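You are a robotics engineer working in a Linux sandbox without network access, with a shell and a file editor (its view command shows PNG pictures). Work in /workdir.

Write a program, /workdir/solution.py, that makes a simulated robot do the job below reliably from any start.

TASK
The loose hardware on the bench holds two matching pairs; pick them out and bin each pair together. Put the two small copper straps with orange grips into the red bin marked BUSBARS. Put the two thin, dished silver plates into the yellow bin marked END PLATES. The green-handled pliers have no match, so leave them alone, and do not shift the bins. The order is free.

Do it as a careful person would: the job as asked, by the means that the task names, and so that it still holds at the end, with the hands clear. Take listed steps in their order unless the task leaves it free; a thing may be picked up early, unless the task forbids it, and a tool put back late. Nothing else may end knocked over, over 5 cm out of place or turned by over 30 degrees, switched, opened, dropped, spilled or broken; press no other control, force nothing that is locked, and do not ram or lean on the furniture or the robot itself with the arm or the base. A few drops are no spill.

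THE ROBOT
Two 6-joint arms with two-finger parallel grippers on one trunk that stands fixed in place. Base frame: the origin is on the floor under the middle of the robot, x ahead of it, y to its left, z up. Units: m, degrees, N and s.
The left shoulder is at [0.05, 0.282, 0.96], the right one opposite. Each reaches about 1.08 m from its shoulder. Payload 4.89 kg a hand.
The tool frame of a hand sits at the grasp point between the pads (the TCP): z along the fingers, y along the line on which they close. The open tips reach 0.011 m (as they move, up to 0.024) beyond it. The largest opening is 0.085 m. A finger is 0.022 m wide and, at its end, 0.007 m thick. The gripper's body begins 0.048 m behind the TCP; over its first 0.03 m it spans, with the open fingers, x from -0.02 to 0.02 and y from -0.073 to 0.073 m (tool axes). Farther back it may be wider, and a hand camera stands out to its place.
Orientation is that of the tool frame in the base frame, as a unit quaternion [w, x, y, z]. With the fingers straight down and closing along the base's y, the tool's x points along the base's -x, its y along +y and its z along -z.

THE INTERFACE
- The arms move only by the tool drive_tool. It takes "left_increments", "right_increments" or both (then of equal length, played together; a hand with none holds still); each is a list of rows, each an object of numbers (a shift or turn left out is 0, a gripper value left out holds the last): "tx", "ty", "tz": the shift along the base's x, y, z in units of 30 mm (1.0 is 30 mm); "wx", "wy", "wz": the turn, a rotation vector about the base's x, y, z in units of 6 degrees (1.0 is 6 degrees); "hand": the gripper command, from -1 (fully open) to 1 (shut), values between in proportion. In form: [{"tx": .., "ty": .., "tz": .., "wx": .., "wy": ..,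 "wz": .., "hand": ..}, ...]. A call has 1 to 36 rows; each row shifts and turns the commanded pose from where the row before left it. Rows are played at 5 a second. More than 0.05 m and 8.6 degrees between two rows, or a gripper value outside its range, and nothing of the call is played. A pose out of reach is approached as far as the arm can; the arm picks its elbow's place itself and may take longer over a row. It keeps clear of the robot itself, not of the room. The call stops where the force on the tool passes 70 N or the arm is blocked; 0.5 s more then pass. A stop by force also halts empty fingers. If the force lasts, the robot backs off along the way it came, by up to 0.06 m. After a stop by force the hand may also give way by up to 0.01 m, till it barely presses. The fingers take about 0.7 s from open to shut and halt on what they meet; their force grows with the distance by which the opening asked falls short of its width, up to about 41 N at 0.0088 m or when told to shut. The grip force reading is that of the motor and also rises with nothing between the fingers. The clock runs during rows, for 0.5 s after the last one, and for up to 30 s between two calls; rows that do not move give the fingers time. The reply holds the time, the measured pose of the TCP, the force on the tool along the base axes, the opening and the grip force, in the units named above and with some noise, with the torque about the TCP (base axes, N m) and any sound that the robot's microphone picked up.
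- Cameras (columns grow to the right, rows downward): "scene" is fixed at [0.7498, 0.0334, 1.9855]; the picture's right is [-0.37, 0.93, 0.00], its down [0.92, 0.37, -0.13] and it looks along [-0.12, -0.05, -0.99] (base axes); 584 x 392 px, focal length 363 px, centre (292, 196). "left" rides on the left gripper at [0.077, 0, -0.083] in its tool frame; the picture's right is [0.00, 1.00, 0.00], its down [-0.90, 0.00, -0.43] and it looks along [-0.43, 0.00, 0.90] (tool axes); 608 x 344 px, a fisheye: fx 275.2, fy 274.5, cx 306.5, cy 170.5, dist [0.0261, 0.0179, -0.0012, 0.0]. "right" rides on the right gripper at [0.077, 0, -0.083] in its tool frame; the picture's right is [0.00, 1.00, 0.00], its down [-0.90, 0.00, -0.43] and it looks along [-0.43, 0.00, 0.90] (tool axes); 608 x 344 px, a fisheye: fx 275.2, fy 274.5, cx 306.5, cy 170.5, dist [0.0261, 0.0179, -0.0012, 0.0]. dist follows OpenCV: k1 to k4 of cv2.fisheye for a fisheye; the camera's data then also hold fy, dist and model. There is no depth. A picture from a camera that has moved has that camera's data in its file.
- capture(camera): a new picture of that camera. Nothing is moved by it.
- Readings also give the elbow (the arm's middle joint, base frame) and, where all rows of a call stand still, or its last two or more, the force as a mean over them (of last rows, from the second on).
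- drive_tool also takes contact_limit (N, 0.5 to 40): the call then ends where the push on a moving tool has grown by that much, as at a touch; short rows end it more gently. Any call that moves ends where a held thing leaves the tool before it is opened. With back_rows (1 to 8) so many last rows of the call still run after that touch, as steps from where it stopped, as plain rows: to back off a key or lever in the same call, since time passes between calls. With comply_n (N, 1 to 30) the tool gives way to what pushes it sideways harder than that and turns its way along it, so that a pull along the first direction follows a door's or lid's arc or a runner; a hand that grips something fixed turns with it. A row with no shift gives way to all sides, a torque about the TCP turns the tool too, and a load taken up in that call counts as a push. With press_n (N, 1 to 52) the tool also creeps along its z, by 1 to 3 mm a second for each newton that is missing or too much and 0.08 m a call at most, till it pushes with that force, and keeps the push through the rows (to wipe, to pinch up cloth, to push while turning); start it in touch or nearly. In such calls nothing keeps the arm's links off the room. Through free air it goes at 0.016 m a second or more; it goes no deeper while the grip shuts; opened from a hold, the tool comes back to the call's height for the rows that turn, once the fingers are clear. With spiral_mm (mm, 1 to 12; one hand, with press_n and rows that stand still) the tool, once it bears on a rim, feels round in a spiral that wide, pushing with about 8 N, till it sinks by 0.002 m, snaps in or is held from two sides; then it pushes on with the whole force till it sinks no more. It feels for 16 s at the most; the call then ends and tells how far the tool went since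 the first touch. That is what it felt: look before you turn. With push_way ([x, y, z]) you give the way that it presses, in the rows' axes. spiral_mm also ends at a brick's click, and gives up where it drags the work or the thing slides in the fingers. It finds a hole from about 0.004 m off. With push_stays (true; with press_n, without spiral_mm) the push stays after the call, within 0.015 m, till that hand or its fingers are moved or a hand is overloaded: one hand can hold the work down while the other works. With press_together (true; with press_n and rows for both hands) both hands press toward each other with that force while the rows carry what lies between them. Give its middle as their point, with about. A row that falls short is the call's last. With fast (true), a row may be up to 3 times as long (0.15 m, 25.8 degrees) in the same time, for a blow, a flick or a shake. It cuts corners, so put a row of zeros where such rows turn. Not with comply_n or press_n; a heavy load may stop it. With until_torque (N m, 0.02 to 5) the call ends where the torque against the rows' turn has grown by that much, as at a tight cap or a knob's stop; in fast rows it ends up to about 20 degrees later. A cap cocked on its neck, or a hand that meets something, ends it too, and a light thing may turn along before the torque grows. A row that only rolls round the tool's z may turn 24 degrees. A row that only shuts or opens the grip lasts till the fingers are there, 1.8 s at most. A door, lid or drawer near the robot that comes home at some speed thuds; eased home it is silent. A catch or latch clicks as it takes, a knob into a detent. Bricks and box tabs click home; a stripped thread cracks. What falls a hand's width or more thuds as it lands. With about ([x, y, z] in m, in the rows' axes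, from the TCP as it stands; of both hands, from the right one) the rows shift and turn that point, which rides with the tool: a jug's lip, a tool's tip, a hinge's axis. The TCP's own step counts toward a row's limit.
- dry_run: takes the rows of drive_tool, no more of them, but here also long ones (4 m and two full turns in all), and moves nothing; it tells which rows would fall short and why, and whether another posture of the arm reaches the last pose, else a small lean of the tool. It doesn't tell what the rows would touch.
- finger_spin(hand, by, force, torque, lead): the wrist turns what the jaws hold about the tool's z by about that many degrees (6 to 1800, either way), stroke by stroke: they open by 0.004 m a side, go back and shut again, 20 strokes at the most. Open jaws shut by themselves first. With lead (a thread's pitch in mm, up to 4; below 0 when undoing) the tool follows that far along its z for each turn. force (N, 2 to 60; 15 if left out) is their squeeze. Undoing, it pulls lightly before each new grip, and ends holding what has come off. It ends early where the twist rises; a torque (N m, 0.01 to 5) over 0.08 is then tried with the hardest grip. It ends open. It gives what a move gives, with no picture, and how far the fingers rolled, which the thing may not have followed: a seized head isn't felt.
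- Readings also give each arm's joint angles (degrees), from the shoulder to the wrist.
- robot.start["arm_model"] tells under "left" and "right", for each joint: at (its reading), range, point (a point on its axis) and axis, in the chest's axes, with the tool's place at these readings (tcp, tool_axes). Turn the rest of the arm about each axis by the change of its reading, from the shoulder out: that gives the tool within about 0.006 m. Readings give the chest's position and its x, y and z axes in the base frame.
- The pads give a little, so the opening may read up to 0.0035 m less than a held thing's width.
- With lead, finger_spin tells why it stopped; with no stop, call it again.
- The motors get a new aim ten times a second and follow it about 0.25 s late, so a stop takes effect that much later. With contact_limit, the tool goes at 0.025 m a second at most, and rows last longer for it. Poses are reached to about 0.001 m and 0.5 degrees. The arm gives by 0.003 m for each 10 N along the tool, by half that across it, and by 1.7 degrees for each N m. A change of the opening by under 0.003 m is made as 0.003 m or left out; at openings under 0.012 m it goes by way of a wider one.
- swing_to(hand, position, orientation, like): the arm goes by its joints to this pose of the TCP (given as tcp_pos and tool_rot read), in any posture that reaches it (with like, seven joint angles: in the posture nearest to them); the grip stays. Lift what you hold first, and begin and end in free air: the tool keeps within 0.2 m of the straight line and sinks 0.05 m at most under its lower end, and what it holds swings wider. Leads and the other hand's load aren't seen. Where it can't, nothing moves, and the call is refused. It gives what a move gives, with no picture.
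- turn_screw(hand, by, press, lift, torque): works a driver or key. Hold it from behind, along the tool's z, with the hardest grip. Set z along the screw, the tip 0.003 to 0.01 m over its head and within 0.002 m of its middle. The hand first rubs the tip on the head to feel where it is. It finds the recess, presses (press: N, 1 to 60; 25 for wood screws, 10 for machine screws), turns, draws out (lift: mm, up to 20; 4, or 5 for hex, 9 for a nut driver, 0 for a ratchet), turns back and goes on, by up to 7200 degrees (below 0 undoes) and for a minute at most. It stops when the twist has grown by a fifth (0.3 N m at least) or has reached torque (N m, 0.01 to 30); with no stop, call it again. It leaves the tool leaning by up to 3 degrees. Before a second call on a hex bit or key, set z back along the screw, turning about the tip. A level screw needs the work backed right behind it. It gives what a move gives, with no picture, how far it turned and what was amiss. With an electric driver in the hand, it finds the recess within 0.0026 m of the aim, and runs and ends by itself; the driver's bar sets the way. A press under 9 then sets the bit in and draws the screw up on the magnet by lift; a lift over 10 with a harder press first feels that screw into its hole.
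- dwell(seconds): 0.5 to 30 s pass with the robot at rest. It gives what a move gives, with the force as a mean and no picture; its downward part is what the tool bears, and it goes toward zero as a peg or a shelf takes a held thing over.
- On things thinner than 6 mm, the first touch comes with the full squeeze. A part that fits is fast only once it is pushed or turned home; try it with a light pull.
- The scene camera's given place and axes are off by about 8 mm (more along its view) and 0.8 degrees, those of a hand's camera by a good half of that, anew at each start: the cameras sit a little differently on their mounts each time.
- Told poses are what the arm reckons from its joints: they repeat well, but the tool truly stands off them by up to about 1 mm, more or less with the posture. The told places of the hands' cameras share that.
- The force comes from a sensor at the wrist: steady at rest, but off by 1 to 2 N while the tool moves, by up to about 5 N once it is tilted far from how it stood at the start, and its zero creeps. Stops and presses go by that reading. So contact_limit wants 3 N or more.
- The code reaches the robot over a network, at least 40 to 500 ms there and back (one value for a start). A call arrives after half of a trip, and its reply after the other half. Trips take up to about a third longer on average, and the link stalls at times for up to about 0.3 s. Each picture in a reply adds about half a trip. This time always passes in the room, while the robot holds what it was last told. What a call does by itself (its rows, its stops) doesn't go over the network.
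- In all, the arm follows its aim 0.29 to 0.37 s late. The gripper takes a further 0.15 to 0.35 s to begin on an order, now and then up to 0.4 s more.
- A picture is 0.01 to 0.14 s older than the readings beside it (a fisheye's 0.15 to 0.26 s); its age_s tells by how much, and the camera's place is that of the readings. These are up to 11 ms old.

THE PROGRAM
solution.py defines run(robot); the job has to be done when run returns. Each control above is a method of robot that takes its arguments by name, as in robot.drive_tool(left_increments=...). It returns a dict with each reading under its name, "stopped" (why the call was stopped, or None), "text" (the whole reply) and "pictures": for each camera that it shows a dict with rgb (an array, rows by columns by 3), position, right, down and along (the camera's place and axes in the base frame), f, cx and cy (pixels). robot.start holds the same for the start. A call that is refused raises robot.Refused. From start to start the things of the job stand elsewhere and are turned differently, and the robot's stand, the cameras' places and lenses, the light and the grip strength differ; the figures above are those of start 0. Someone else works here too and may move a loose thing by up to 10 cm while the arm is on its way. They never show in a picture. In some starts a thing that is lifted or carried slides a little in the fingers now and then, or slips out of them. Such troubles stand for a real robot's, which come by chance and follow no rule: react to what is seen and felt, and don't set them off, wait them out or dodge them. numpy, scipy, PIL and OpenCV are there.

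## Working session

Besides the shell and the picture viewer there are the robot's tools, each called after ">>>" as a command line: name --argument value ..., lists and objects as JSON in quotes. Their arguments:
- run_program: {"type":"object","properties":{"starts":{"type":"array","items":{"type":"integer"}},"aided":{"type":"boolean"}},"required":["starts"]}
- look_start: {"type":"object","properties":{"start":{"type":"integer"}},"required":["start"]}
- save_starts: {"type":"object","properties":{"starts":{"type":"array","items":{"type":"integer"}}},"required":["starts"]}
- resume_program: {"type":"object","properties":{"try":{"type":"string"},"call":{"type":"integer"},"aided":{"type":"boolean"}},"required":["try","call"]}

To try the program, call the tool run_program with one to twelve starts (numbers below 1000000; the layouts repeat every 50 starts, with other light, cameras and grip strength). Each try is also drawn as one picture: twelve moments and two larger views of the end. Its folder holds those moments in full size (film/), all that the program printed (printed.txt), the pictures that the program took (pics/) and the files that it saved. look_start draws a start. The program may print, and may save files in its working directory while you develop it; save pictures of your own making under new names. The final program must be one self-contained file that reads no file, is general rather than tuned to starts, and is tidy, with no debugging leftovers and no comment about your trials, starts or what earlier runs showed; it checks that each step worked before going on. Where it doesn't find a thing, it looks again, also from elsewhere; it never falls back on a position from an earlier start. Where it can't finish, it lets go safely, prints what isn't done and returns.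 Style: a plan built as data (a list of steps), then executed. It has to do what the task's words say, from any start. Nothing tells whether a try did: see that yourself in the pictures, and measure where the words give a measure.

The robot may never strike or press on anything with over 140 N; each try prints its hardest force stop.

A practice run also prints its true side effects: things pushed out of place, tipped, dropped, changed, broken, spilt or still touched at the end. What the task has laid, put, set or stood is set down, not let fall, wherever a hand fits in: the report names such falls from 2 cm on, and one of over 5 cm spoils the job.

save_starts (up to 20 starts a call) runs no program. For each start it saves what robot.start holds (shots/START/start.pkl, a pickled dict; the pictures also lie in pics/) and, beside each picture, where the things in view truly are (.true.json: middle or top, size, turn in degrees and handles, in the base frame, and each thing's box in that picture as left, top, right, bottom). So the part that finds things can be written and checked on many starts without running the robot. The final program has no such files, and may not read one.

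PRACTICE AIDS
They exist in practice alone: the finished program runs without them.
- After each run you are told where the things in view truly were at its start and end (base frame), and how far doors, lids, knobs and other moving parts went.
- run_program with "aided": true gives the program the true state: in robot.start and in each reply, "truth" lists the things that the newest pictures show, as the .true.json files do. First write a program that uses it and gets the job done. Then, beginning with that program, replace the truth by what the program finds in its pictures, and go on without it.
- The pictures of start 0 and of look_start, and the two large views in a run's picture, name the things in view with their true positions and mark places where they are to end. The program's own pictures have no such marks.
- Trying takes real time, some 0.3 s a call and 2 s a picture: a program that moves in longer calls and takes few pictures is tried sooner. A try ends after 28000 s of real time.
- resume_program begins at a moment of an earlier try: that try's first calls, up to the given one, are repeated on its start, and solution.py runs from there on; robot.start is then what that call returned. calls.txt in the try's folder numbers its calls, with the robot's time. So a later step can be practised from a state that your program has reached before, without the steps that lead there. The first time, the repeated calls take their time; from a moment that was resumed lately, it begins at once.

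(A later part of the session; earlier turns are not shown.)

>>> resume_program --try "019_start0" --call 168 --aided true

```text
start 0: the program ran to its end; ended at 637 s after 170 calls; force stops 2, the hardest at 70 N; side effects: endplate is still touched; picture: runs/025_start0/film.png
truly, at the start (base frame, m): copper busbar middle [0.795, 0.319, 0.867], turned 110.0 degrees; parts bin middle [0.929, 0.102, 0.922], turned 4.0 degrees; copper busbar middle [0.624, -0.133, 0.867], turned -110.0 degrees; end plate middle [0.695, 0.086, 0.863], turned -169.0 degrees; parts bin middle [0.92, -0.131, 0.922], turned -90.0 degrees; end plate middle [0.754, -0.321, 0.863], turned -103.0 degrees
truly, at the end (base frame, m): copper busbar middle [0.893, 0.1, 0.871], turned 93.0 degrees; parts bin middle [0.929, 0.102, 0.922], turned 4.0 degrees; copper busbar middle [0.966, 0.105, 0.871], turned -86.0 degrees; end plate middle [0.958, -0.124, 0.867], turned -180.0 degrees; parts bin middle [0.921, -0.131, 0.922], turned -90.0 degrees; end plate middle [0.678, -0.09, 0.863], turned -167.0 degrees; tester start button middle [1.105, -0.051, 0.913], slid to -0.0 (shut 0.0, open 0.005); tester mode dial middle [1.105, 0.012, 0.918], turned to 0.0 degrees (shut 0.0, open 100.0)
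truly, parts that move: press screw handwheel turns from 0 (shut) to 1800 (open) degrees: 0 at the start, 0 to 0 on the way, 0 at the end; press jaw slides from 0 (shut) to 20 (open) mm: 0 at the start, 0 to 0 on the way, 0 at the end; tester start button slides from 0 (shut) to 5 (open) mm: -0 at the start, -0 to -0 on the way, -0 at the end; tester mode dial turns from 0 (shut) to 100 (open) degrees: 0 at the start, 0 to 0 on the way, 0 at the end; tester power switch turns from 0 (shut) to 90 (open) degrees: 0 at the start, 0 to 0 on the way, 0 at the end
95 z 0.8884 [2.2, 4.8, 11.6] None
dir 1 mode 2 yaw -120.0 -> -120.0 off [0. 1.] went 0.095 z 0.8885 [1.3, -4.1, 12.3] None
dir -1 mode 0 yaw -138.0 -> -140.0 off [ 5. 15.] went -0.095 z 0.8883 [-1.2, 3.9, 15.0] None
dir 1 mode 0 yaw -140.0 -> -141.0 off [-0. -1.] went 0.095 z 0.8880 [2.0, -3.1, 15.3] None
dir -1 mode 1 yaw -141.0 -> -141.0 off [ 1. -1.] went -0.096 z 0.8884 [3.6, -0.1, 11.6] None
dir 1 mode 1 yaw -141.0 -> -143.0 off [ -3. -12.] went 0.093 z 0.8888 [-0.6, -0.4, 3.2] stopped in row 7 (right hand): the held thing left the tool; the commanded pose is now the measured one
dir -1 mode 2 yaw -143.0 -> -142.0 off [4. 3.] went -0.095 z 0.8886 [1.0, 4.6, 13.1] None
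dir 1 mode 2 yaw -142.0 -> -142.0 off [2. 2.] went 0.095 z 0.8886 [2.2, -4.4, 12.9] None
dir -1 mode 0 yaw -160.0 -> -160.0 off [5. 1.] went -0.094 z 0.8884 [1.0, 6.1, 14.8] None
dir 1 mode 0 yaw -160.0 -> -160.0 off [3. 1.] went 0.094 z 0.8884 [0.5, -6.0, 16.3] None
dir -1 mode 1 yaw -160.0 -> -166.0 off [12. 13.] went -0.096 z 0.8884 [3.4, 2.0, 11.1] None
dir 1 mode 1 yaw -166.0 -> -166.0 off [-0. -1.] went 0.097 z 0.8880 [0.9, 1.0, 12.6] None
dir -1 mode 2 yaw -166.0 -> -166.0 off [-1. -1.] went -0.094 z 0.8884 [0.7, 4.2, 12.5] None
dir 1 mode 2 yaw -166.0 -> -166.0 off [-2. -2.] went 0.094 z 0.8884 [-0.1, -4.3, 13.2] None
dir -1 mode 0 yaw -184.0 -> 176.0 off [-1. -1.] went -0.094 z 0.8886 [1.7, 6.6, 17.8] None
dir 1 mode 0 yaw 176.0 -> 176.0 off [-2. -1.] went 0.095 z 0.8886 [0.1, -5.6, 14.2] None
dir -1 mode 1 yaw 176.0 -> 176.0 off [-1. -1.] went -0.096 z 0.8887 [4.2, 1.6, 12.1] None
dir 1 mode 1 yaw 176.0 -> 177.0 off [-1. -0.] went 0.098 z 0.8887 [2.8, 2.0, 11.3] None
dir -1 mode 2 yaw 177.0 -> 177.0 off [-1. -1.] went -0.095 z 0.8885 [1.4, 4.5, 11.3] None
dir 1 mode 2 yaw 177.0 -> 176.0 off [-2. -1.] went 0.095 z 0.8884 [2.5, -4.7, 11.7] None
dir -1 mode 0 yaw 194.0 -> -166.0 off [-1. -2.] went -0.093 z 0.8885 [1.1, 7.1, 17.0] None
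dir 1 mode 0 yaw -166.0 -> -165.0 off [-1. -1.] went 0.093 z 0.8886 [0.9, -5.8, 17.0] None
dir -1 mode 1 yaw -165.0 -> -165.0 off [ 0. -1.] went -0.096 z 0.8884 [3.6, 1.6, 11.2] None
dir 1 mode 1 yaw -165.0 -> -165.0 off [-1. -1.] went 0.097 z 0.8886 [-0.2, 2.0, 12.0] None
dir -1 mode 2 yaw -165.0 -> -165.0 off [-1. -1.] went -0.096 z 0.8885 [0.8, 1.6, 11.8] None
dir 1 mode 2 yaw -165.0 -> -167.0 off [-2. -3.] went 0.094 z 0.8884 [-0.2, -0.6, 2.3] stopped in row 7 (right hand): the held thing left the tool; the commanded pose is now the measured one
```

```bash
cd /workdir && wc -l dev/src/*.py && cat dev/src/a_*.py dev/src/b_*.py
```

```text
  239 dev/src/a_geometry.py
  323 dev/src/b_vision.py
  148 dev/src/c_world.py
  443 dev/src/d_plan.py
  164 dev/src/e_arm.py
  318 dev/src/f_job.py
 1635 total
"""Sorts two copper straps into the red bin and two end plates into the yellow bin.

Straps are pinched from above. A plate is wider than the jaws, so it is slid until one end
overhangs the bench, pinched by its faces, stood in the bin and lowered onto its floor.
Units are metres, degrees and newtons, in the robot's base frame.
"""
import itertools
from collections import Counter, namedtuple
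from dataclasses import astuple, dataclass, replace

import cv2
import numpy as np
from scipy.spatial import ConvexHull
from scipy.spatial.transform import Rotation

# ---------------------------------------------------------------- the bench and its things

BENCH = 0.860                  # height of the bench top
LANE = 0.26                    # depth of the clear strip along the front edge
SIZE = {'strap': (0.090, 0.025, 0.014), 'plate': (0.148, 0.088, 0.006),
        'pliers': (0.180, 0.056, 0.016), 'red': (0.235, 0.150, 0.125), 'yellow': (0.235, 0.150, 0.125)}
GRIP_LENGTH, TAB_HEIGHT = 0.044, 0.003          # the strap's orange grip and its copper ends
BIN_FLOOR, BIN_LIP, BIN_RIM = 0.004, 0.063, 0.125
BIN_FRONT, BIN_BACK, BIN_LEDGE, BIN_SIDE = 0.105, 0.111, 0.097, 0.068   # inner faces, from its middle
BIN_FOR = {'strap': 'red', 'plate': 'yellow'}
PAIR = 2


@dataclass(eq=False)
class Thing:
    """Something on the bench. yaw is its long axis; a bin's points at its low front."""
    kind: str
    xy: np.ndarray
    yaw: float
    doubt: float = 0.0         # expected error of xy
    base: float = BENCH        # height of what it lies on

    def point(self, local):
        """Points given along, across and above its footprint, in the base frame."""
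        return np.asarray(local, float) @ turn('z', self.yaw).T + [*self.xy, self.base]

    def local(self, points):
        return (np.asarray(points, float) - [*self.xy, self.base]) @ turn('z', self.yaw)


class Setback(Exception):
    """A step did not work; the bench has to be looked at and the plan made anew."""


class Slip(Setback):
    """A thing has left the fingers, and its place is unknown."""

    def __init__(self, thing):
        super().__init__(f'the {thing.kind} slipped out of the fingers')
        self.thing = thing


# ---------------------------------------------------------------- geometry

UP = np.array([0.0, 0.0, 1.0])
DOWN = np.diag([-1.0, 1.0, -1.0])      # fingers down, camera on the robot's side
Pose = namedtuple('Pose', 'p R')       # either field may hold a whole batch


def dot(a, b):
    return np.sum(a * b, axis=-1)


def norm(v):
    return np.linalg.norm(v, axis=-1)


def wrap(angle, period=360):
    return (angle + period / 2) % period - period / 2


def turn(axis, degrees):
    """Rotation matrices about 'x', 'y' or 'z'."""
    angle = np.radians(degrees)
    i = 'xyz'.index(axis)
    j, k = (i + 1) % 3, (i + 2) % 3
    R = np.zeros(np.shape(angle) + (3, 3))
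    R[..., i, i] = 1
    R[..., j, j] = R[..., k, k] = np.cos(angle)
    R[..., k, j] = np.sin(angle)
    R[..., j, k] = -np.sin(angle)
    return R


def apply(R, v):
    return (R @ np.asarray(v, float)[..., None])[..., 0]


def transposed(R):
    return np.swapaxes(R, -1, -2)


def carried(pose, points):
    """Points of a moving frame at each of its poses: (..., points, 3)."""
    return points @ transposed(pose.R) + pose.p[..., None, :]


def compose(a, b):
    return Pose(a.p + apply(a.R, b.p), a.R @ b.R)


def inverted(a):
    return Pose(-apply(transposed(a.R), a.p), transposed(a.R))


def shifted(pose, by):
    return Pose(pose.p + by, pose.R)


def one(poses, index):
    return Pose(poses.p[index], poses.R[index])


def vectors(*parts):
    return np.stack(np.broadcast_arrays(*parts), axis=-1).astype(float)


def grid(*axes):
    """All combinations of the given values, one in each row."""
    return np.stack(np.meshgrid(*axes, indexing='ij'), axis=-1).reshape(-1, len(axes)).astype(float)


def chain(corners, spacing):
    """Points along a broken line."""
    corners = np.asarray(corners, float)
    legs = [np.linspace(a, b, int(np.ceil(norm(b - a) / spacing)), endpoint=False)
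            for a, b in zip(corners, corners[1:])]
    return np.vstack(legs + [corners[-1:]])


def outline(length, width, z, spacing):
    corners = [(1, 1), (-1, 1), (-1, -1), (1, -1), (1, 1)]
    return chain([(a * length / 2, b * width / 2, z) for a, b in corners], spacing)[:-1]


def climb(score, start, steps, rounds):
    """Best point near start, by a search whose steps halve whenever no neighbour is better."""
    best, steps = np.asarray(start, float), np.asarray(steps, float)
    around = grid(*[(0, -1, 1)] * len(best))
    while rounds:
        tried = best + around * steps
        values = score(tried)
        winner = np.argmax(values)
        best = tried[winner]
        if winner == 0:
            steps, rounds = steps / 2, rounds - 1
    return best, values[winner]


# ---------------------------------------------------------------- the arms and hands

SIGN = {'right': 1, 'left': -1}
UPPER_ARM, FOREARM, SIDE_OFFSET, WRIST, HAND = 0.425, 0.392, 0.134, 0.100, 0.242
JOINT_LOW = np.array([-60, -60, 16, -60, 25, -171])     # the part of the ranges that is used
JOINT_HIGH = np.array([120, 105, 155, 270, 150, 171])
OPEN = 0.0853
CAMERA = np.array([0.077, 0.0, -0.083])


def shoulder(side):
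    return np.array([0.06, -0.42 * SIGN[side], 0.96])


def arm_plane(angle):
    return vectors(np.cos(angle), np.sin(angle), 0), vectors(-np.sin(angle), np.cos(angle), 0)


def joints_for(side, pose):
    """Joint angles of the elbow-up posture; NaN where the pose is too far away."""
    s, x, z = SIGN[side], pose.R[..., 0], pose.R[..., 2]
    w = pose.p - HAND * z - shoulder(side)
    with np.errstate(invalid='ignore', divide='ignore'):
        swing = np.arctan2(w[..., 1], w[..., 0]) - np.arcsin(s * SIDE_OFFSET / norm(w[..., :2]))
        u, n = arm_plane(swing)
        k = np.cross(z, n)
        k /= norm(k)[..., None]
        out, up = dot(w - WRIST * k, u), (w - WRIST * k)[..., 2]
        elbow = np.arccos((out ** 2 + up ** 2 - UPPER_ARM ** 2 - FOREARM ** 2) / (2 * UPPER_ARM * FOREARM))
        bend = np.arccos(s * dot(z, n))
    lift = np.arctan2(out, up) - np.arctan2(FOREARM * np.sin(elbow), UPPER_ARM + FOREARM * np.cos(elbow))
    nod = lift + elbow + np.arctan2(k[..., 2], dot(k, u))
    roll = s * np.arctan2(dot(np.cross(x, k), z), -dot(k, x))
    return np.degrees(vectors(s * swing, lift, elbow, nod, bend, roll))


def pose_for(side, joints):
    """The tool's pose at these joint angles, and points along the forearm and wrist."""
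    s = SIGN[side]
    swing, lift, elbow, nod, bend, roll = np.moveaxis(np.radians(joints), -1, 0)[..., None]
    u, n = arm_plane(s * swing[..., 0])
    upper, fore, k = (np.sin(a) * u + np.cos(a) * UP
                      for a in (lift, lift + elbow, np.pi / 2 + lift + elbow - nod))
    middle = shoulder(side) + UPPER_ARM * upper
    end = middle + FOREARM * fore
    v = end + s * SIDE_OFFSET * n
    w = v + WRIST * k
    z = s * np.cos(bend) * n + np.sin(bend) * np.cross(n, k)
    x = -np.cos(roll) * k - np.sin(s * roll) * np.cross(z, k)
    links = np.stack([middle, (middle + end) / 2, end, v, w, w + 0.06 * z], axis=-2)
    return Pose(w + HAND * z, np.stack([x, np.cross(z, x), z], axis=-1)), links


def slack(side, pose):
    """Degrees left to the nearest joint limit; negative where the pose is out of reach."""
    joints = joints_for(side, pose)
    return np.nan_to_num(np.minimum(joints - JOINT_LOW, JOINT_HIGH - joints).min(-1), nan=-99)


def tip_reach(opening):
    """How far the fingertips stand out beyond the TCP."""
    return np.sqrt(0.0572 ** 2 - (opening / 2 - 0.0068) ** 2) - 0.0331


def finger_points(opening):
    """Points along the edges of the finger on the tool's +y side."""
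    y, z = opening / 2, tip_reach(opening)
    profile = np.array([(0.011, y, z - 0.037), (0.011, y, z), (0.011, y + 0.008, z),
                        (0.011, y + 0.014, z - 0.02), (0.016, y + 0.032, z - 0.045),
                        (0.02, 0.064 + 0.06 * opening, -0.063 - 0.33 * opening), (0.02, 0.041, -0.1)])
    edge = chain(profile, 0.014)
    return np.vstack([edge, edge * [-1, 1, 1]])


def hand_points(opening):
    """Points on the hull of the hand: fingers, camera, connector box and wrist."""
    finger = finger_points(opening)
    camera = chain([(0.04, 0.014, -0.11), (0.062, 0.014, -0.096), (0.088, 0.014, -0.084),
                    (0.098, 0.014, -0.104)], 0.014)
    box = [(-0.03, 0.018, -0.084), (-0.055, 0.018, -0.084), (-0.055, 0.018, -0.119)]
    half = np.vstack([finger, camera, box])
    ring = apply(turn('z', np.arange(0, 360, 45)), [0.041, 0, 0])
    return np.vstack([half, half * [1, -1, 1], ring - 0.103 * UP, ring - 0.14 * UP])


# ---------------------------------------------------------------- seeing

HUES = {'red': (-14, 10), 'strap': (11, 33), 'yellow': (35, 60), 'pliers': (95, 160)}


def project(picture, rays):
    """Pixels of rays that are given in the camera's own axes (right, down, along)."""
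    radius = np.maximum(norm(rays[..., :2]), 1e-9)
    angle = np.arctan2(radius, rays[..., 2])
    if picture.get('model') == 'fisheye':
        reach = angle * np.polyval([*picture['dist'][::-1], 1], angle ** 2)
    else:
        reach = np.tan(np.minimum(angle, 1.4))
    focal = [picture['f'], picture.get('fy', picture['f'])]
    return rays[..., :2] * (reach / radius)[..., None] * focal + [picture['cx'], picture['cy']]


def camera_pose(picture, mount=np.zeros(4)):
    """The camera's pose; mount corrects the told one by a shift along its axes and a roll."""
    R = np.column_stack([picture['right'], picture['down'], picture['along']])
    return Pose(np.array(picture['position']) + R @ mount[:3], R @ turn('z', mount[3]))


def gradient(image, sigma):
    smooth = cv2.GaussianBlur(image, (0, 0), sigma)
    return np.dstack([cv2.Sobel(smooth, cv2.CV_32F, 1, 0), cv2.Sobel(smooth, cv2.CV_32F, 0, 1)]) / 8


def ramp(value, low, high):
    return np.clip((value - low) / (high - low), 0, 1)


def lookup(image, pixels):
    """Values of the nearest pixels; beyond the image, those of its border."""
    columns = np.clip(np.rint(pixels[..., 0]), 0, image.shape[1] - 1).astype(np.intp)
    rows = np.clip(np.rint(pixels[..., 1]), 0, image.shape[0] - 1).astype(np.intp)
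    return image[rows, columns]


def fit_mount(picture, tool):
    """Mount error of a hand's camera from the outline of the open pads, and how well that fits."""
    y, z = OPEN / 2, 0.010
    edge = chain([(0.011, y + 0.0075, z - 0.006), (0.011, y + 0.0075, z), (0.011, y, z),
                  (-0.011, y, z), (-0.011, y, z - 0.025)], 0.0015)
    to_camera = compose(inverted(camera_pose(picture)), tool)
    pads = np.stack([carried(to_camera, edge * [1, s, 1]) for s in (1, -1)])
    along = np.diff(project(picture, pads), axis=1)
    outward = along[..., ::-1] / norm(along)[..., None] * [[[1, -1]], [[-1, 1]]]
    outward, points = outward.reshape(-1, 2), (pads[:, 1:] + pads[:, :-1]).reshape(-1, 3) / 2
    zoom = 4
    bright = cv2.resize(picture['rgb'].max(2).astype(np.float32), None, fx=zoom, fy=zoom)
    slope = gradient(bright / np.percentile(bright, 80), zoom) * zoom

    def score(mounts):
        rays = (points - mounts[:, None, :3]) @ turn('z', mounts[:, 3])
        rise = dot(lookup(slope, (project(picture, rays) + 0.5) * zoom - 0.5), -outward)
        return np.tanh(rise / 0.12).mean(-1)

    across = np.arange(-0.011, 0.0111, 0.001)
    tried = grid(across, across, np.arange(-0.015, 0.0151, 0.0025), [0])
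    return climb(score, tried[np.argmax(score(tried))], [0.0005, 0.0005, 0.001, 0.4], 4)


class View:
    """A picture, white-balanced and resampled as if its camera looked straight down."""

    def __init__(self, picture, mount=None, hidden=()):
        """hidden lists convex bodies, each as points, that stand before the camera."""
        camera = camera_pose(picture) if mount is None else camera_pose(picture, mount)
        self.eye, self.focal, self.calibrated = camera.p, picture['f'], mount is not None
        self.upright = -camera.R[2, 2] > 0.5
        half = int(self.focal * (1.5 if picture.get('model') == 'fisheye' else 1.0))
        self.nadir = half - self.focal * camera.R[:2, 2] / max(-camera.R[2, 2], 0.8)
        steps = (np.arange(2 * half)[:, None] - self.nadir) / self.focal
        rays = vectors(steps[None, :, 0], steps[:, None, 1], -1) @ camera.R
        source = project(picture, rays).astype(np.float32)
        usable = np.zeros(picture['rgb'].shape[:2], np.uint8)
        usable[2:-2, 2:-2] = 1
        for body in hidden:
            pixels = project(picture, (body - camera.p) @ camera.R)
            hull = cv2.convexHull(np.rint(pixels).astype(np.int32))
            cv2.fillConvexPoly(usable, hull, 0)
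            cv2.polylines(usable, [hull], True, 0, 9)
        self.valid = (cv2.remap(usable, source, None, cv2.INTER_NEAREST) > 0) & (rays[..., 2] > 0.45 * norm(rays))
        self.valid[[0, -1]] = self.valid[:, [0, -1]] = False
        rgb = cv2.remap(picture['rgb'].astype(np.float32), source, None, cv2.INTER_LINEAR)
        self.rgb = rgb / self.white(picture['rgb'][usable > 0].astype(np.float32))
        hue, self.saturation, value = cv2.split(cv2.cvtColor(cv2.GaussianBlur(self.rgb, (0, 0), 0.7),
                                                             cv2.COLOR_RGB2HSV))
        self.chroma, hue = self.saturation * value, wrap(hue)
        self.hue_of = {kind: (hue > low) & (hue < high) & self.valid for kind, (low, high) in HUES.items()}
        self.slope = gradient(self.rgb.mean(2), 1.0)
        self.slope[cv2.erode(self.valid.astype(np.uint8), np.ones((5, 5))) == 0] = 0

    @staticmethod
    def white(colours):
        """Colour of the bench: the brighter of the picture's greys."""
        value = colours.max(1)
        grey = colours.min(1) > 0.62 * value
        return np.median(colours[grey & (value >= np.percentile(value[grey], 60))], axis=0)

    def pixel_size(self, z=BENCH):
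        return (self.eye[2] - z) / self.focal

    def pixels(self, points):
        return (points[..., :2] - self.eye[:2]) / self.pixel_size(points[..., 2:]) + self.nadir

    def places(self, pixels, z):
        return (np.asarray(pixels) - self.nadir) * self.pixel_size(z) + self.eye[:2]

    def sample(self, layer, poses, points):
        """A layer's values at a thing's points, for each (x, y, yaw) it might have."""
        frames = Pose(vectors(poses[:, 0], poses[:, 1], 0), turn('z', poses[:, 2]))
        return lookup(layer, self.pixels(carried(frames, points)))

    def share(self, thing):
        """How much of a thing's outline is in sight."""
        length, width, height = SIZE[thing.kind]
        return lookup(self.valid, self.pixels(thing.point(outline(length, width, height, 0.01)))).mean()

    def doubt(self, xy):
        height, aside = self.eye[2] - BENCH, norm(xy - self.eye[:2])
        return 0.001 + 0.006 * (height + aside ** 2 / height) + (0 if self.calibrated else 0.01)

    def thing(self, kind, pose, base=BENCH):
        thing = Thing(kind, np.array(pose[:2]), wrap(pose[2]), base=base)
        thing.doubt = self.doubt(thing.xy) / np.clip(self.share(thing) / 0.85, 0.1, 1) ** 2
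        return thing

    def seeds(self, layer, z, blur, least):
        """Places at height z where the blurred layer peaks, the strongest first."""
        sigma = blur / self.pixel_size(z)
        shrink = max(1, int(sigma / 2))
        smooth = cv2.GaussianBlur(cv2.blur(layer, (shrink, shrink))[::shrink, ::shrink], (0, 0), sigma / shrink)
        rows, columns = np.nonzero((smooth >= cv2.dilate(smooth, np.ones((5, 5)))) & (smooth > least))
        order = np.argsort(-smooth[rows, columns])
        return self.places(vectors(columns, rows)[order] * shrink, z)


def best_fit(score, seed, reach, step, period=180, turn_step=10):
    """The (x, y, yaw) near a seed at which a model scores best, and that score."""
    shifts = np.arange(-reach, reach + step / 2, step)
    tried = grid(seed[0] + shifts, seed[1] + shifts, np.arange(0, period, turn_step))
    starts = tried[np.argsort(-score(tried))[:3]]
    return max((climb(score, start, [step / 2, step / 2, turn_step / 2], 4) for start in starts),
               key=lambda fit: fit[1])


def distinct(fits, apart):
    """Poses of the best fits that lie apart from each other."""
    kept = []
    for pose, _ in sorted(fits, key=lambda fit: -fit[1]):
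        if all(norm(pose[:2] - other[:2]) > apart for other in kept):
            kept.append(pose)
    return kept


def find_straps(view, wanted, base=BENCH):
    """Straps at the places that wanted(xy) accepts: a vivid grip between two duller ends."""
    length, width, height = SIZE['strap']
    orange = (view.hue_of['strap'] * ramp(view.chroma, 0.1, 0.8)).astype(np.float32)
    orange = cv2.GaussianBlur(orange, (0, 0), max(0.7, 0.0012 / view.pixel_size()))
    grip = grid(np.linspace(-0.02, 0.02, 9), np.linspace(-0.011, 0.011, 5), [base + 0.7 * height])
    ends = grid([-0.043, -0.037, -0.031, 0.031, 0.037, 0.043], [-0.01, 0, 0.01], [base + TAB_HEIGHT])
    ring = outline(length + 0.012, width + 0.012, base + height / 2, 0.006)

    def score(poses):
        parts = [view.sample(orange, poses, points).mean(-1) for points in (grip, ends, ring)]
        return parts[0] + 0.3 * parts[1] - 1.3 * parts[2]

    fits = [best_fit(score, seed, 0.016, 0.004)
            for seed in view.seeds(orange, base + height / 2, 0.008, 0.25) if wanted(seed)]
    return [view.thing('strap', pose, base) for pose in distinct([f for f in fits if f[1] > 0.45], 0.02)]


def find_plates(view, wanted):
    """Plates on the bench: a colourless rectangle, streaked inside and with smooth bench around."""
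    length, width, height = SIZE['plate']
    z = BENCH + 0.7 * height
    coloured = (view.saturation > 0.38) | view.hue_of['pliers'] & (view.saturation > 0.15)
    coloured = cv2.dilate(coloured.astype(np.uint8), np.ones((7, 7))) > 0
    slope = np.where(coloured[..., None], 0, view.slope)
    blur = max(0.7, 0.001 / view.pixel_size())
    rough = cv2.GaussianBlur(ramp(norm(slope), 0.012, 0.035), (0, 0), blur)
    inner = grid(np.linspace(-0.066, 0.066, 10), np.linspace(-0.036, 0.036, 7), [z])
    ring = np.vstack([outline(length + 2 * gap, width + 2 * gap, z, 0.012)
                      for gap in (0.002 + 2.5 * view.pixel_size(), 0.008 + 2.5 * view.pixel_size())])
    along, across = np.linspace(-0.46, 0.46, 12) * length, np.linspace(-0.44, 0.44, 12) * width
    sides = np.vstack([grid([-length / 2, length / 2], across, [z]),
                       grid([-width / 2, width / 2], along, [z])[:, [1, 0, 2]]])
    facing = np.repeat([0, 90], len(sides) // 2)

    def coarse(poses):
        return view.sample(rough, poses, inner).mean(-1) - view.sample(rough, poses, ring).mean(-1)

    def edges(poses):
        normal = np.radians(poses[:, 2:] + facing)
        rise = np.abs(dot(view.sample(slope, poses, sides), vectors(np.cos(normal), np.sin(normal))))
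        return np.tanh(rise / 0.05).mean(-1)

    fits = []
    for seed in view.seeds(rough, z, 0.025, 0.25):
        if wanted(seed):
            start, _ = best_fit(coarse, seed, 0.03, 0.006)
            near = start + grid(*[np.linspace(-0.008, 0.008, 9)] * 2, np.linspace(-6, 6, 7))
            pose, value = climb(lambda poses: coarse(poses) + edges(poses),
                                near[np.argmax(coarse(near) + edges(near))], [0.001, 0.001, 1], 3)
            fits.append((pose, value, coarse(pose[None])[0], edges(pose[None])[0]))
    view.fits = fits
    return [view.thing('plate', pose) for pose in distinct([f[:2] for f in fits if f[1] > 0.85], 0.06)]


def find_pliers(view, wanted):
    """The pliers, from their two green handles, which close in toward the jaws."""
    green = (view.hue_of['pliers'] * ramp(view.saturation, 0.12, 0.28)).astype(np.float32)
    green = cv2.GaussianBlur(green, (0, 0), 0.002 / view.pixel_size())
    z = BENCH + 0.008
    handle = chain([(-0.082, 0.018, z), (-0.04, 0.02, z), (0.01, 0.011, z)], 0.006)
    handles = np.vstack([handle, handle * [1, -1, 1]])
    gaps = np.vstack([chain([(-0.085, 0, z), (-0.03, 0, z)], 0.006), outline(0.2, 0.074, z, 0.015)])

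    def score(poses):
        return view.sample(green, poses, handles).mean(-1) - view.sample(green, poses, gaps).mean(-1)

    fits = [best_fit(score, seed, 0.048, 0.006, 360) for seed in view.seeds(green, z, 0.025, 0.12) if wanted(seed)]
    return [view.thing('pliers', pose) for pose in distinct([f for f in fits if f[1] > 0.45], 0.1)]


def bin_faces():
    """The bin's floor and walls as quadrilaterals, with its front toward +x."""
    top, bottom = np.array([0.1175, 0.075, BIN_RIM]), np.array([0.112, 0.070, 0])
    lip = bottom + (top - bottom) * BIN_LIP / BIN_RIM

    def corners(level, *signs):
        return [level * [x, y, 1] for x, y in signs]

    walls = [corners(bottom, a, b) + corners(upper, b, a) for upper, a, b in [
        (top, (1, 1), (-1, 1)), (top, (1, -1), (-1, -1)), (top, (-1, 1), (-1, -1)), (lip, (1, 1), (1, -1))]]
    return np.array(walls + [corners(bottom, (1, 1), (-1, 1), (-1, -1), (1, -1))])


def find_bins(view, colour, wanted, known=None):
    """The bin of this colour, if enough of it is in sight, by fitting its silhouette."""
    vivid = view.saturation > 0.33
    mine = cv2.morphologyEx((view.hue_of[colour] & vivid).astype(np.uint8), cv2.MORPH_OPEN, np.ones((3, 3)))
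    other = view.hue_of['red' if colour == 'yellow' else 'yellow'] & vivid
    _, labels, stats, _ = cv2.connectedComponentsWithStats(cv2.dilate(mine, np.ones((5, 5))))
    area = stats[1:, cv2.CC_STAT_AREA] * view.pixel_size(BENCH + BIN_LIP) ** 2
    blobs = [(area[i], view.places(np.argwhere(labels == i + 1).mean(0)[::-1], BENCH + BIN_LIP))
             for i in np.flatnonzero(area > 0.012)]
    blobs = [blob for blob in blobs if wanted(blob[1])]
    if not blobs:
        return []
    seed = max(blobs, key=lambda blob: blob[0])[1]
    evidence = np.where(mine, 1, np.where(view.valid & ~other, -1, 0)).astype(np.float32)
    faces = bin_faces().reshape(-1, 3) + BENCH * UP

    def scorer(shrink):
        small = cv2.blur(evidence, (shrink, shrink))[::shrink, ::shrink].copy()

        def score(poses):
            frames = Pose(vectors(poses[:, 0], poses[:, 1], 0), turn('z', poses[:, 2]))
            values = []
            for corners in view.pixels(carried(frames, faces)) / shrink:
                low = np.clip(corners.min(0), 0, len(small) - 1).astype(int)
                high = np.clip(corners.max(0) + 2, low + 1, len(small)).astype(int)
                part = small[low[1]:high[1], low[0]:high[0]]
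                mask = np.zeros(part.shape, np.uint8)
                for face in np.rint((corners - low) * 16).astype(np.int32).reshape(-1, 4, 2):
                    cv2.fillConvexPoly(mask, face, 1, shift=4)
                values.append(cv2.mean(part, mask)[0] * cv2.countNonZero(mask))
            return np.array(values)
        return score

    rough = scorer(max(1, round(0.005 / view.pixel_size())))
    if known and known.doubt < 0.006:
        starts = [climb(rough, [*known.xy, known.yaw], [0.012, 0.012, 6], 2)[0]]
    else:
        starts = best_fit(rough, seed, 0.03, 0.03, 360, 15)[0] + np.array([[0, 0, 0], [0, 0, 180]])
    pose, _ = max((climb(scorer(1), start, [0.003, 0.003, 1.5], 3) for start in starts), key=lambda fit: fit[1])
    bin_ = view.thing(colour, pose)
    return [bin_] if view.share(bin_) > 0.55 else []


def find_edge(view, near=None):
    """The bench's front edge as (x at y = 0, dx/dy, doubt): a long step up to the bright top."""
    ys = view.eye[1] + np.linspace(-0.9, 0.9, 120) * (view.eye[2] - BENCH)
    step = np.tanh((view.slope[..., 0] - np.abs(view.slope[..., 1])) / 0.03)
    light = view.rgb.mean(2)

    def points(lines, behind=0.0):
        return view.pixels(vectors(lines[:, :1] + behind + lines[:, 1:] * (ys - view.eye[1]), ys, BENCH))

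    def score(lines):
        return lookup(step, points(lines)).mean(-1)

    xs = np.arange(0.35, 0.8, view.pixel_size()) if near is None else near + np.arange(-0.03, 0.03, 0.001)
    tried = grid(xs, np.linspace(-0.06, 0.06, 13))
    gap = 4 * view.pixel_size()
    flat = np.median(np.abs(lookup(light, points(tried, gap)) - lookup(light, points(tried, gap + 0.025))), -1)
    tried = tried[flat < 0.06]
    if not len(tried):
        return None
    (x, slant), value = climb(score, tried[np.argmax(score(tried))], [0.001, 0.004], 3)
    return (x - slant * view.eye[1], slant, view.doubt(np.array([x, view.eye[1]]))) if value > 0.15 else None


def find_joint(view, edge, near=None):
    """The joint between two bench tops as (y, doubt): a hairline that runs back from the front edge."""
    light = cv2.GaussianBlur(view.rgb.mean(2), (9, 1), 2.0)
    sides = np.roll(light, 3, 0), np.roll(light, -3, 0)
    plain = ((np.abs(sides[0] - 1) < 0.2) & (np.abs(sides[0] - sides[1]) < 0.03) & (view.saturation < 0.15)
             & (cv2.erode(view.valid.astype(np.uint8), np.ones((9, 9))) > 0))
    dip = np.where(plain, np.clip((sides[0] + sides[1]) / 2 - light, -0.04, 0.04), 0)
    xs = edge + np.linspace(0.01, LANE, 60)
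    middle, span = (view.eye[1], 0.6 * (view.eye[2] - BENCH)) if near is None else (near, 0.035)
    lines = grid(middle + np.arange(-span, span, view.pixel_size()), [-0.015, 0, 0.015])
    pixels = view.pixels(vectors(xs, lines[:, :1] + lines[:, 1:] * (xs - xs.mean()), BENCH))
    scores = lookup(dip, pixels).sum(1) / np.maximum(lookup(plain, pixels).sum(1), 30)
    y = lines[np.argmax(scores), 0]
    return (y, view.doubt(np.array([xs.mean(), y]))) if scores.max() > (0.02 if near is None else 0.015) else None
```

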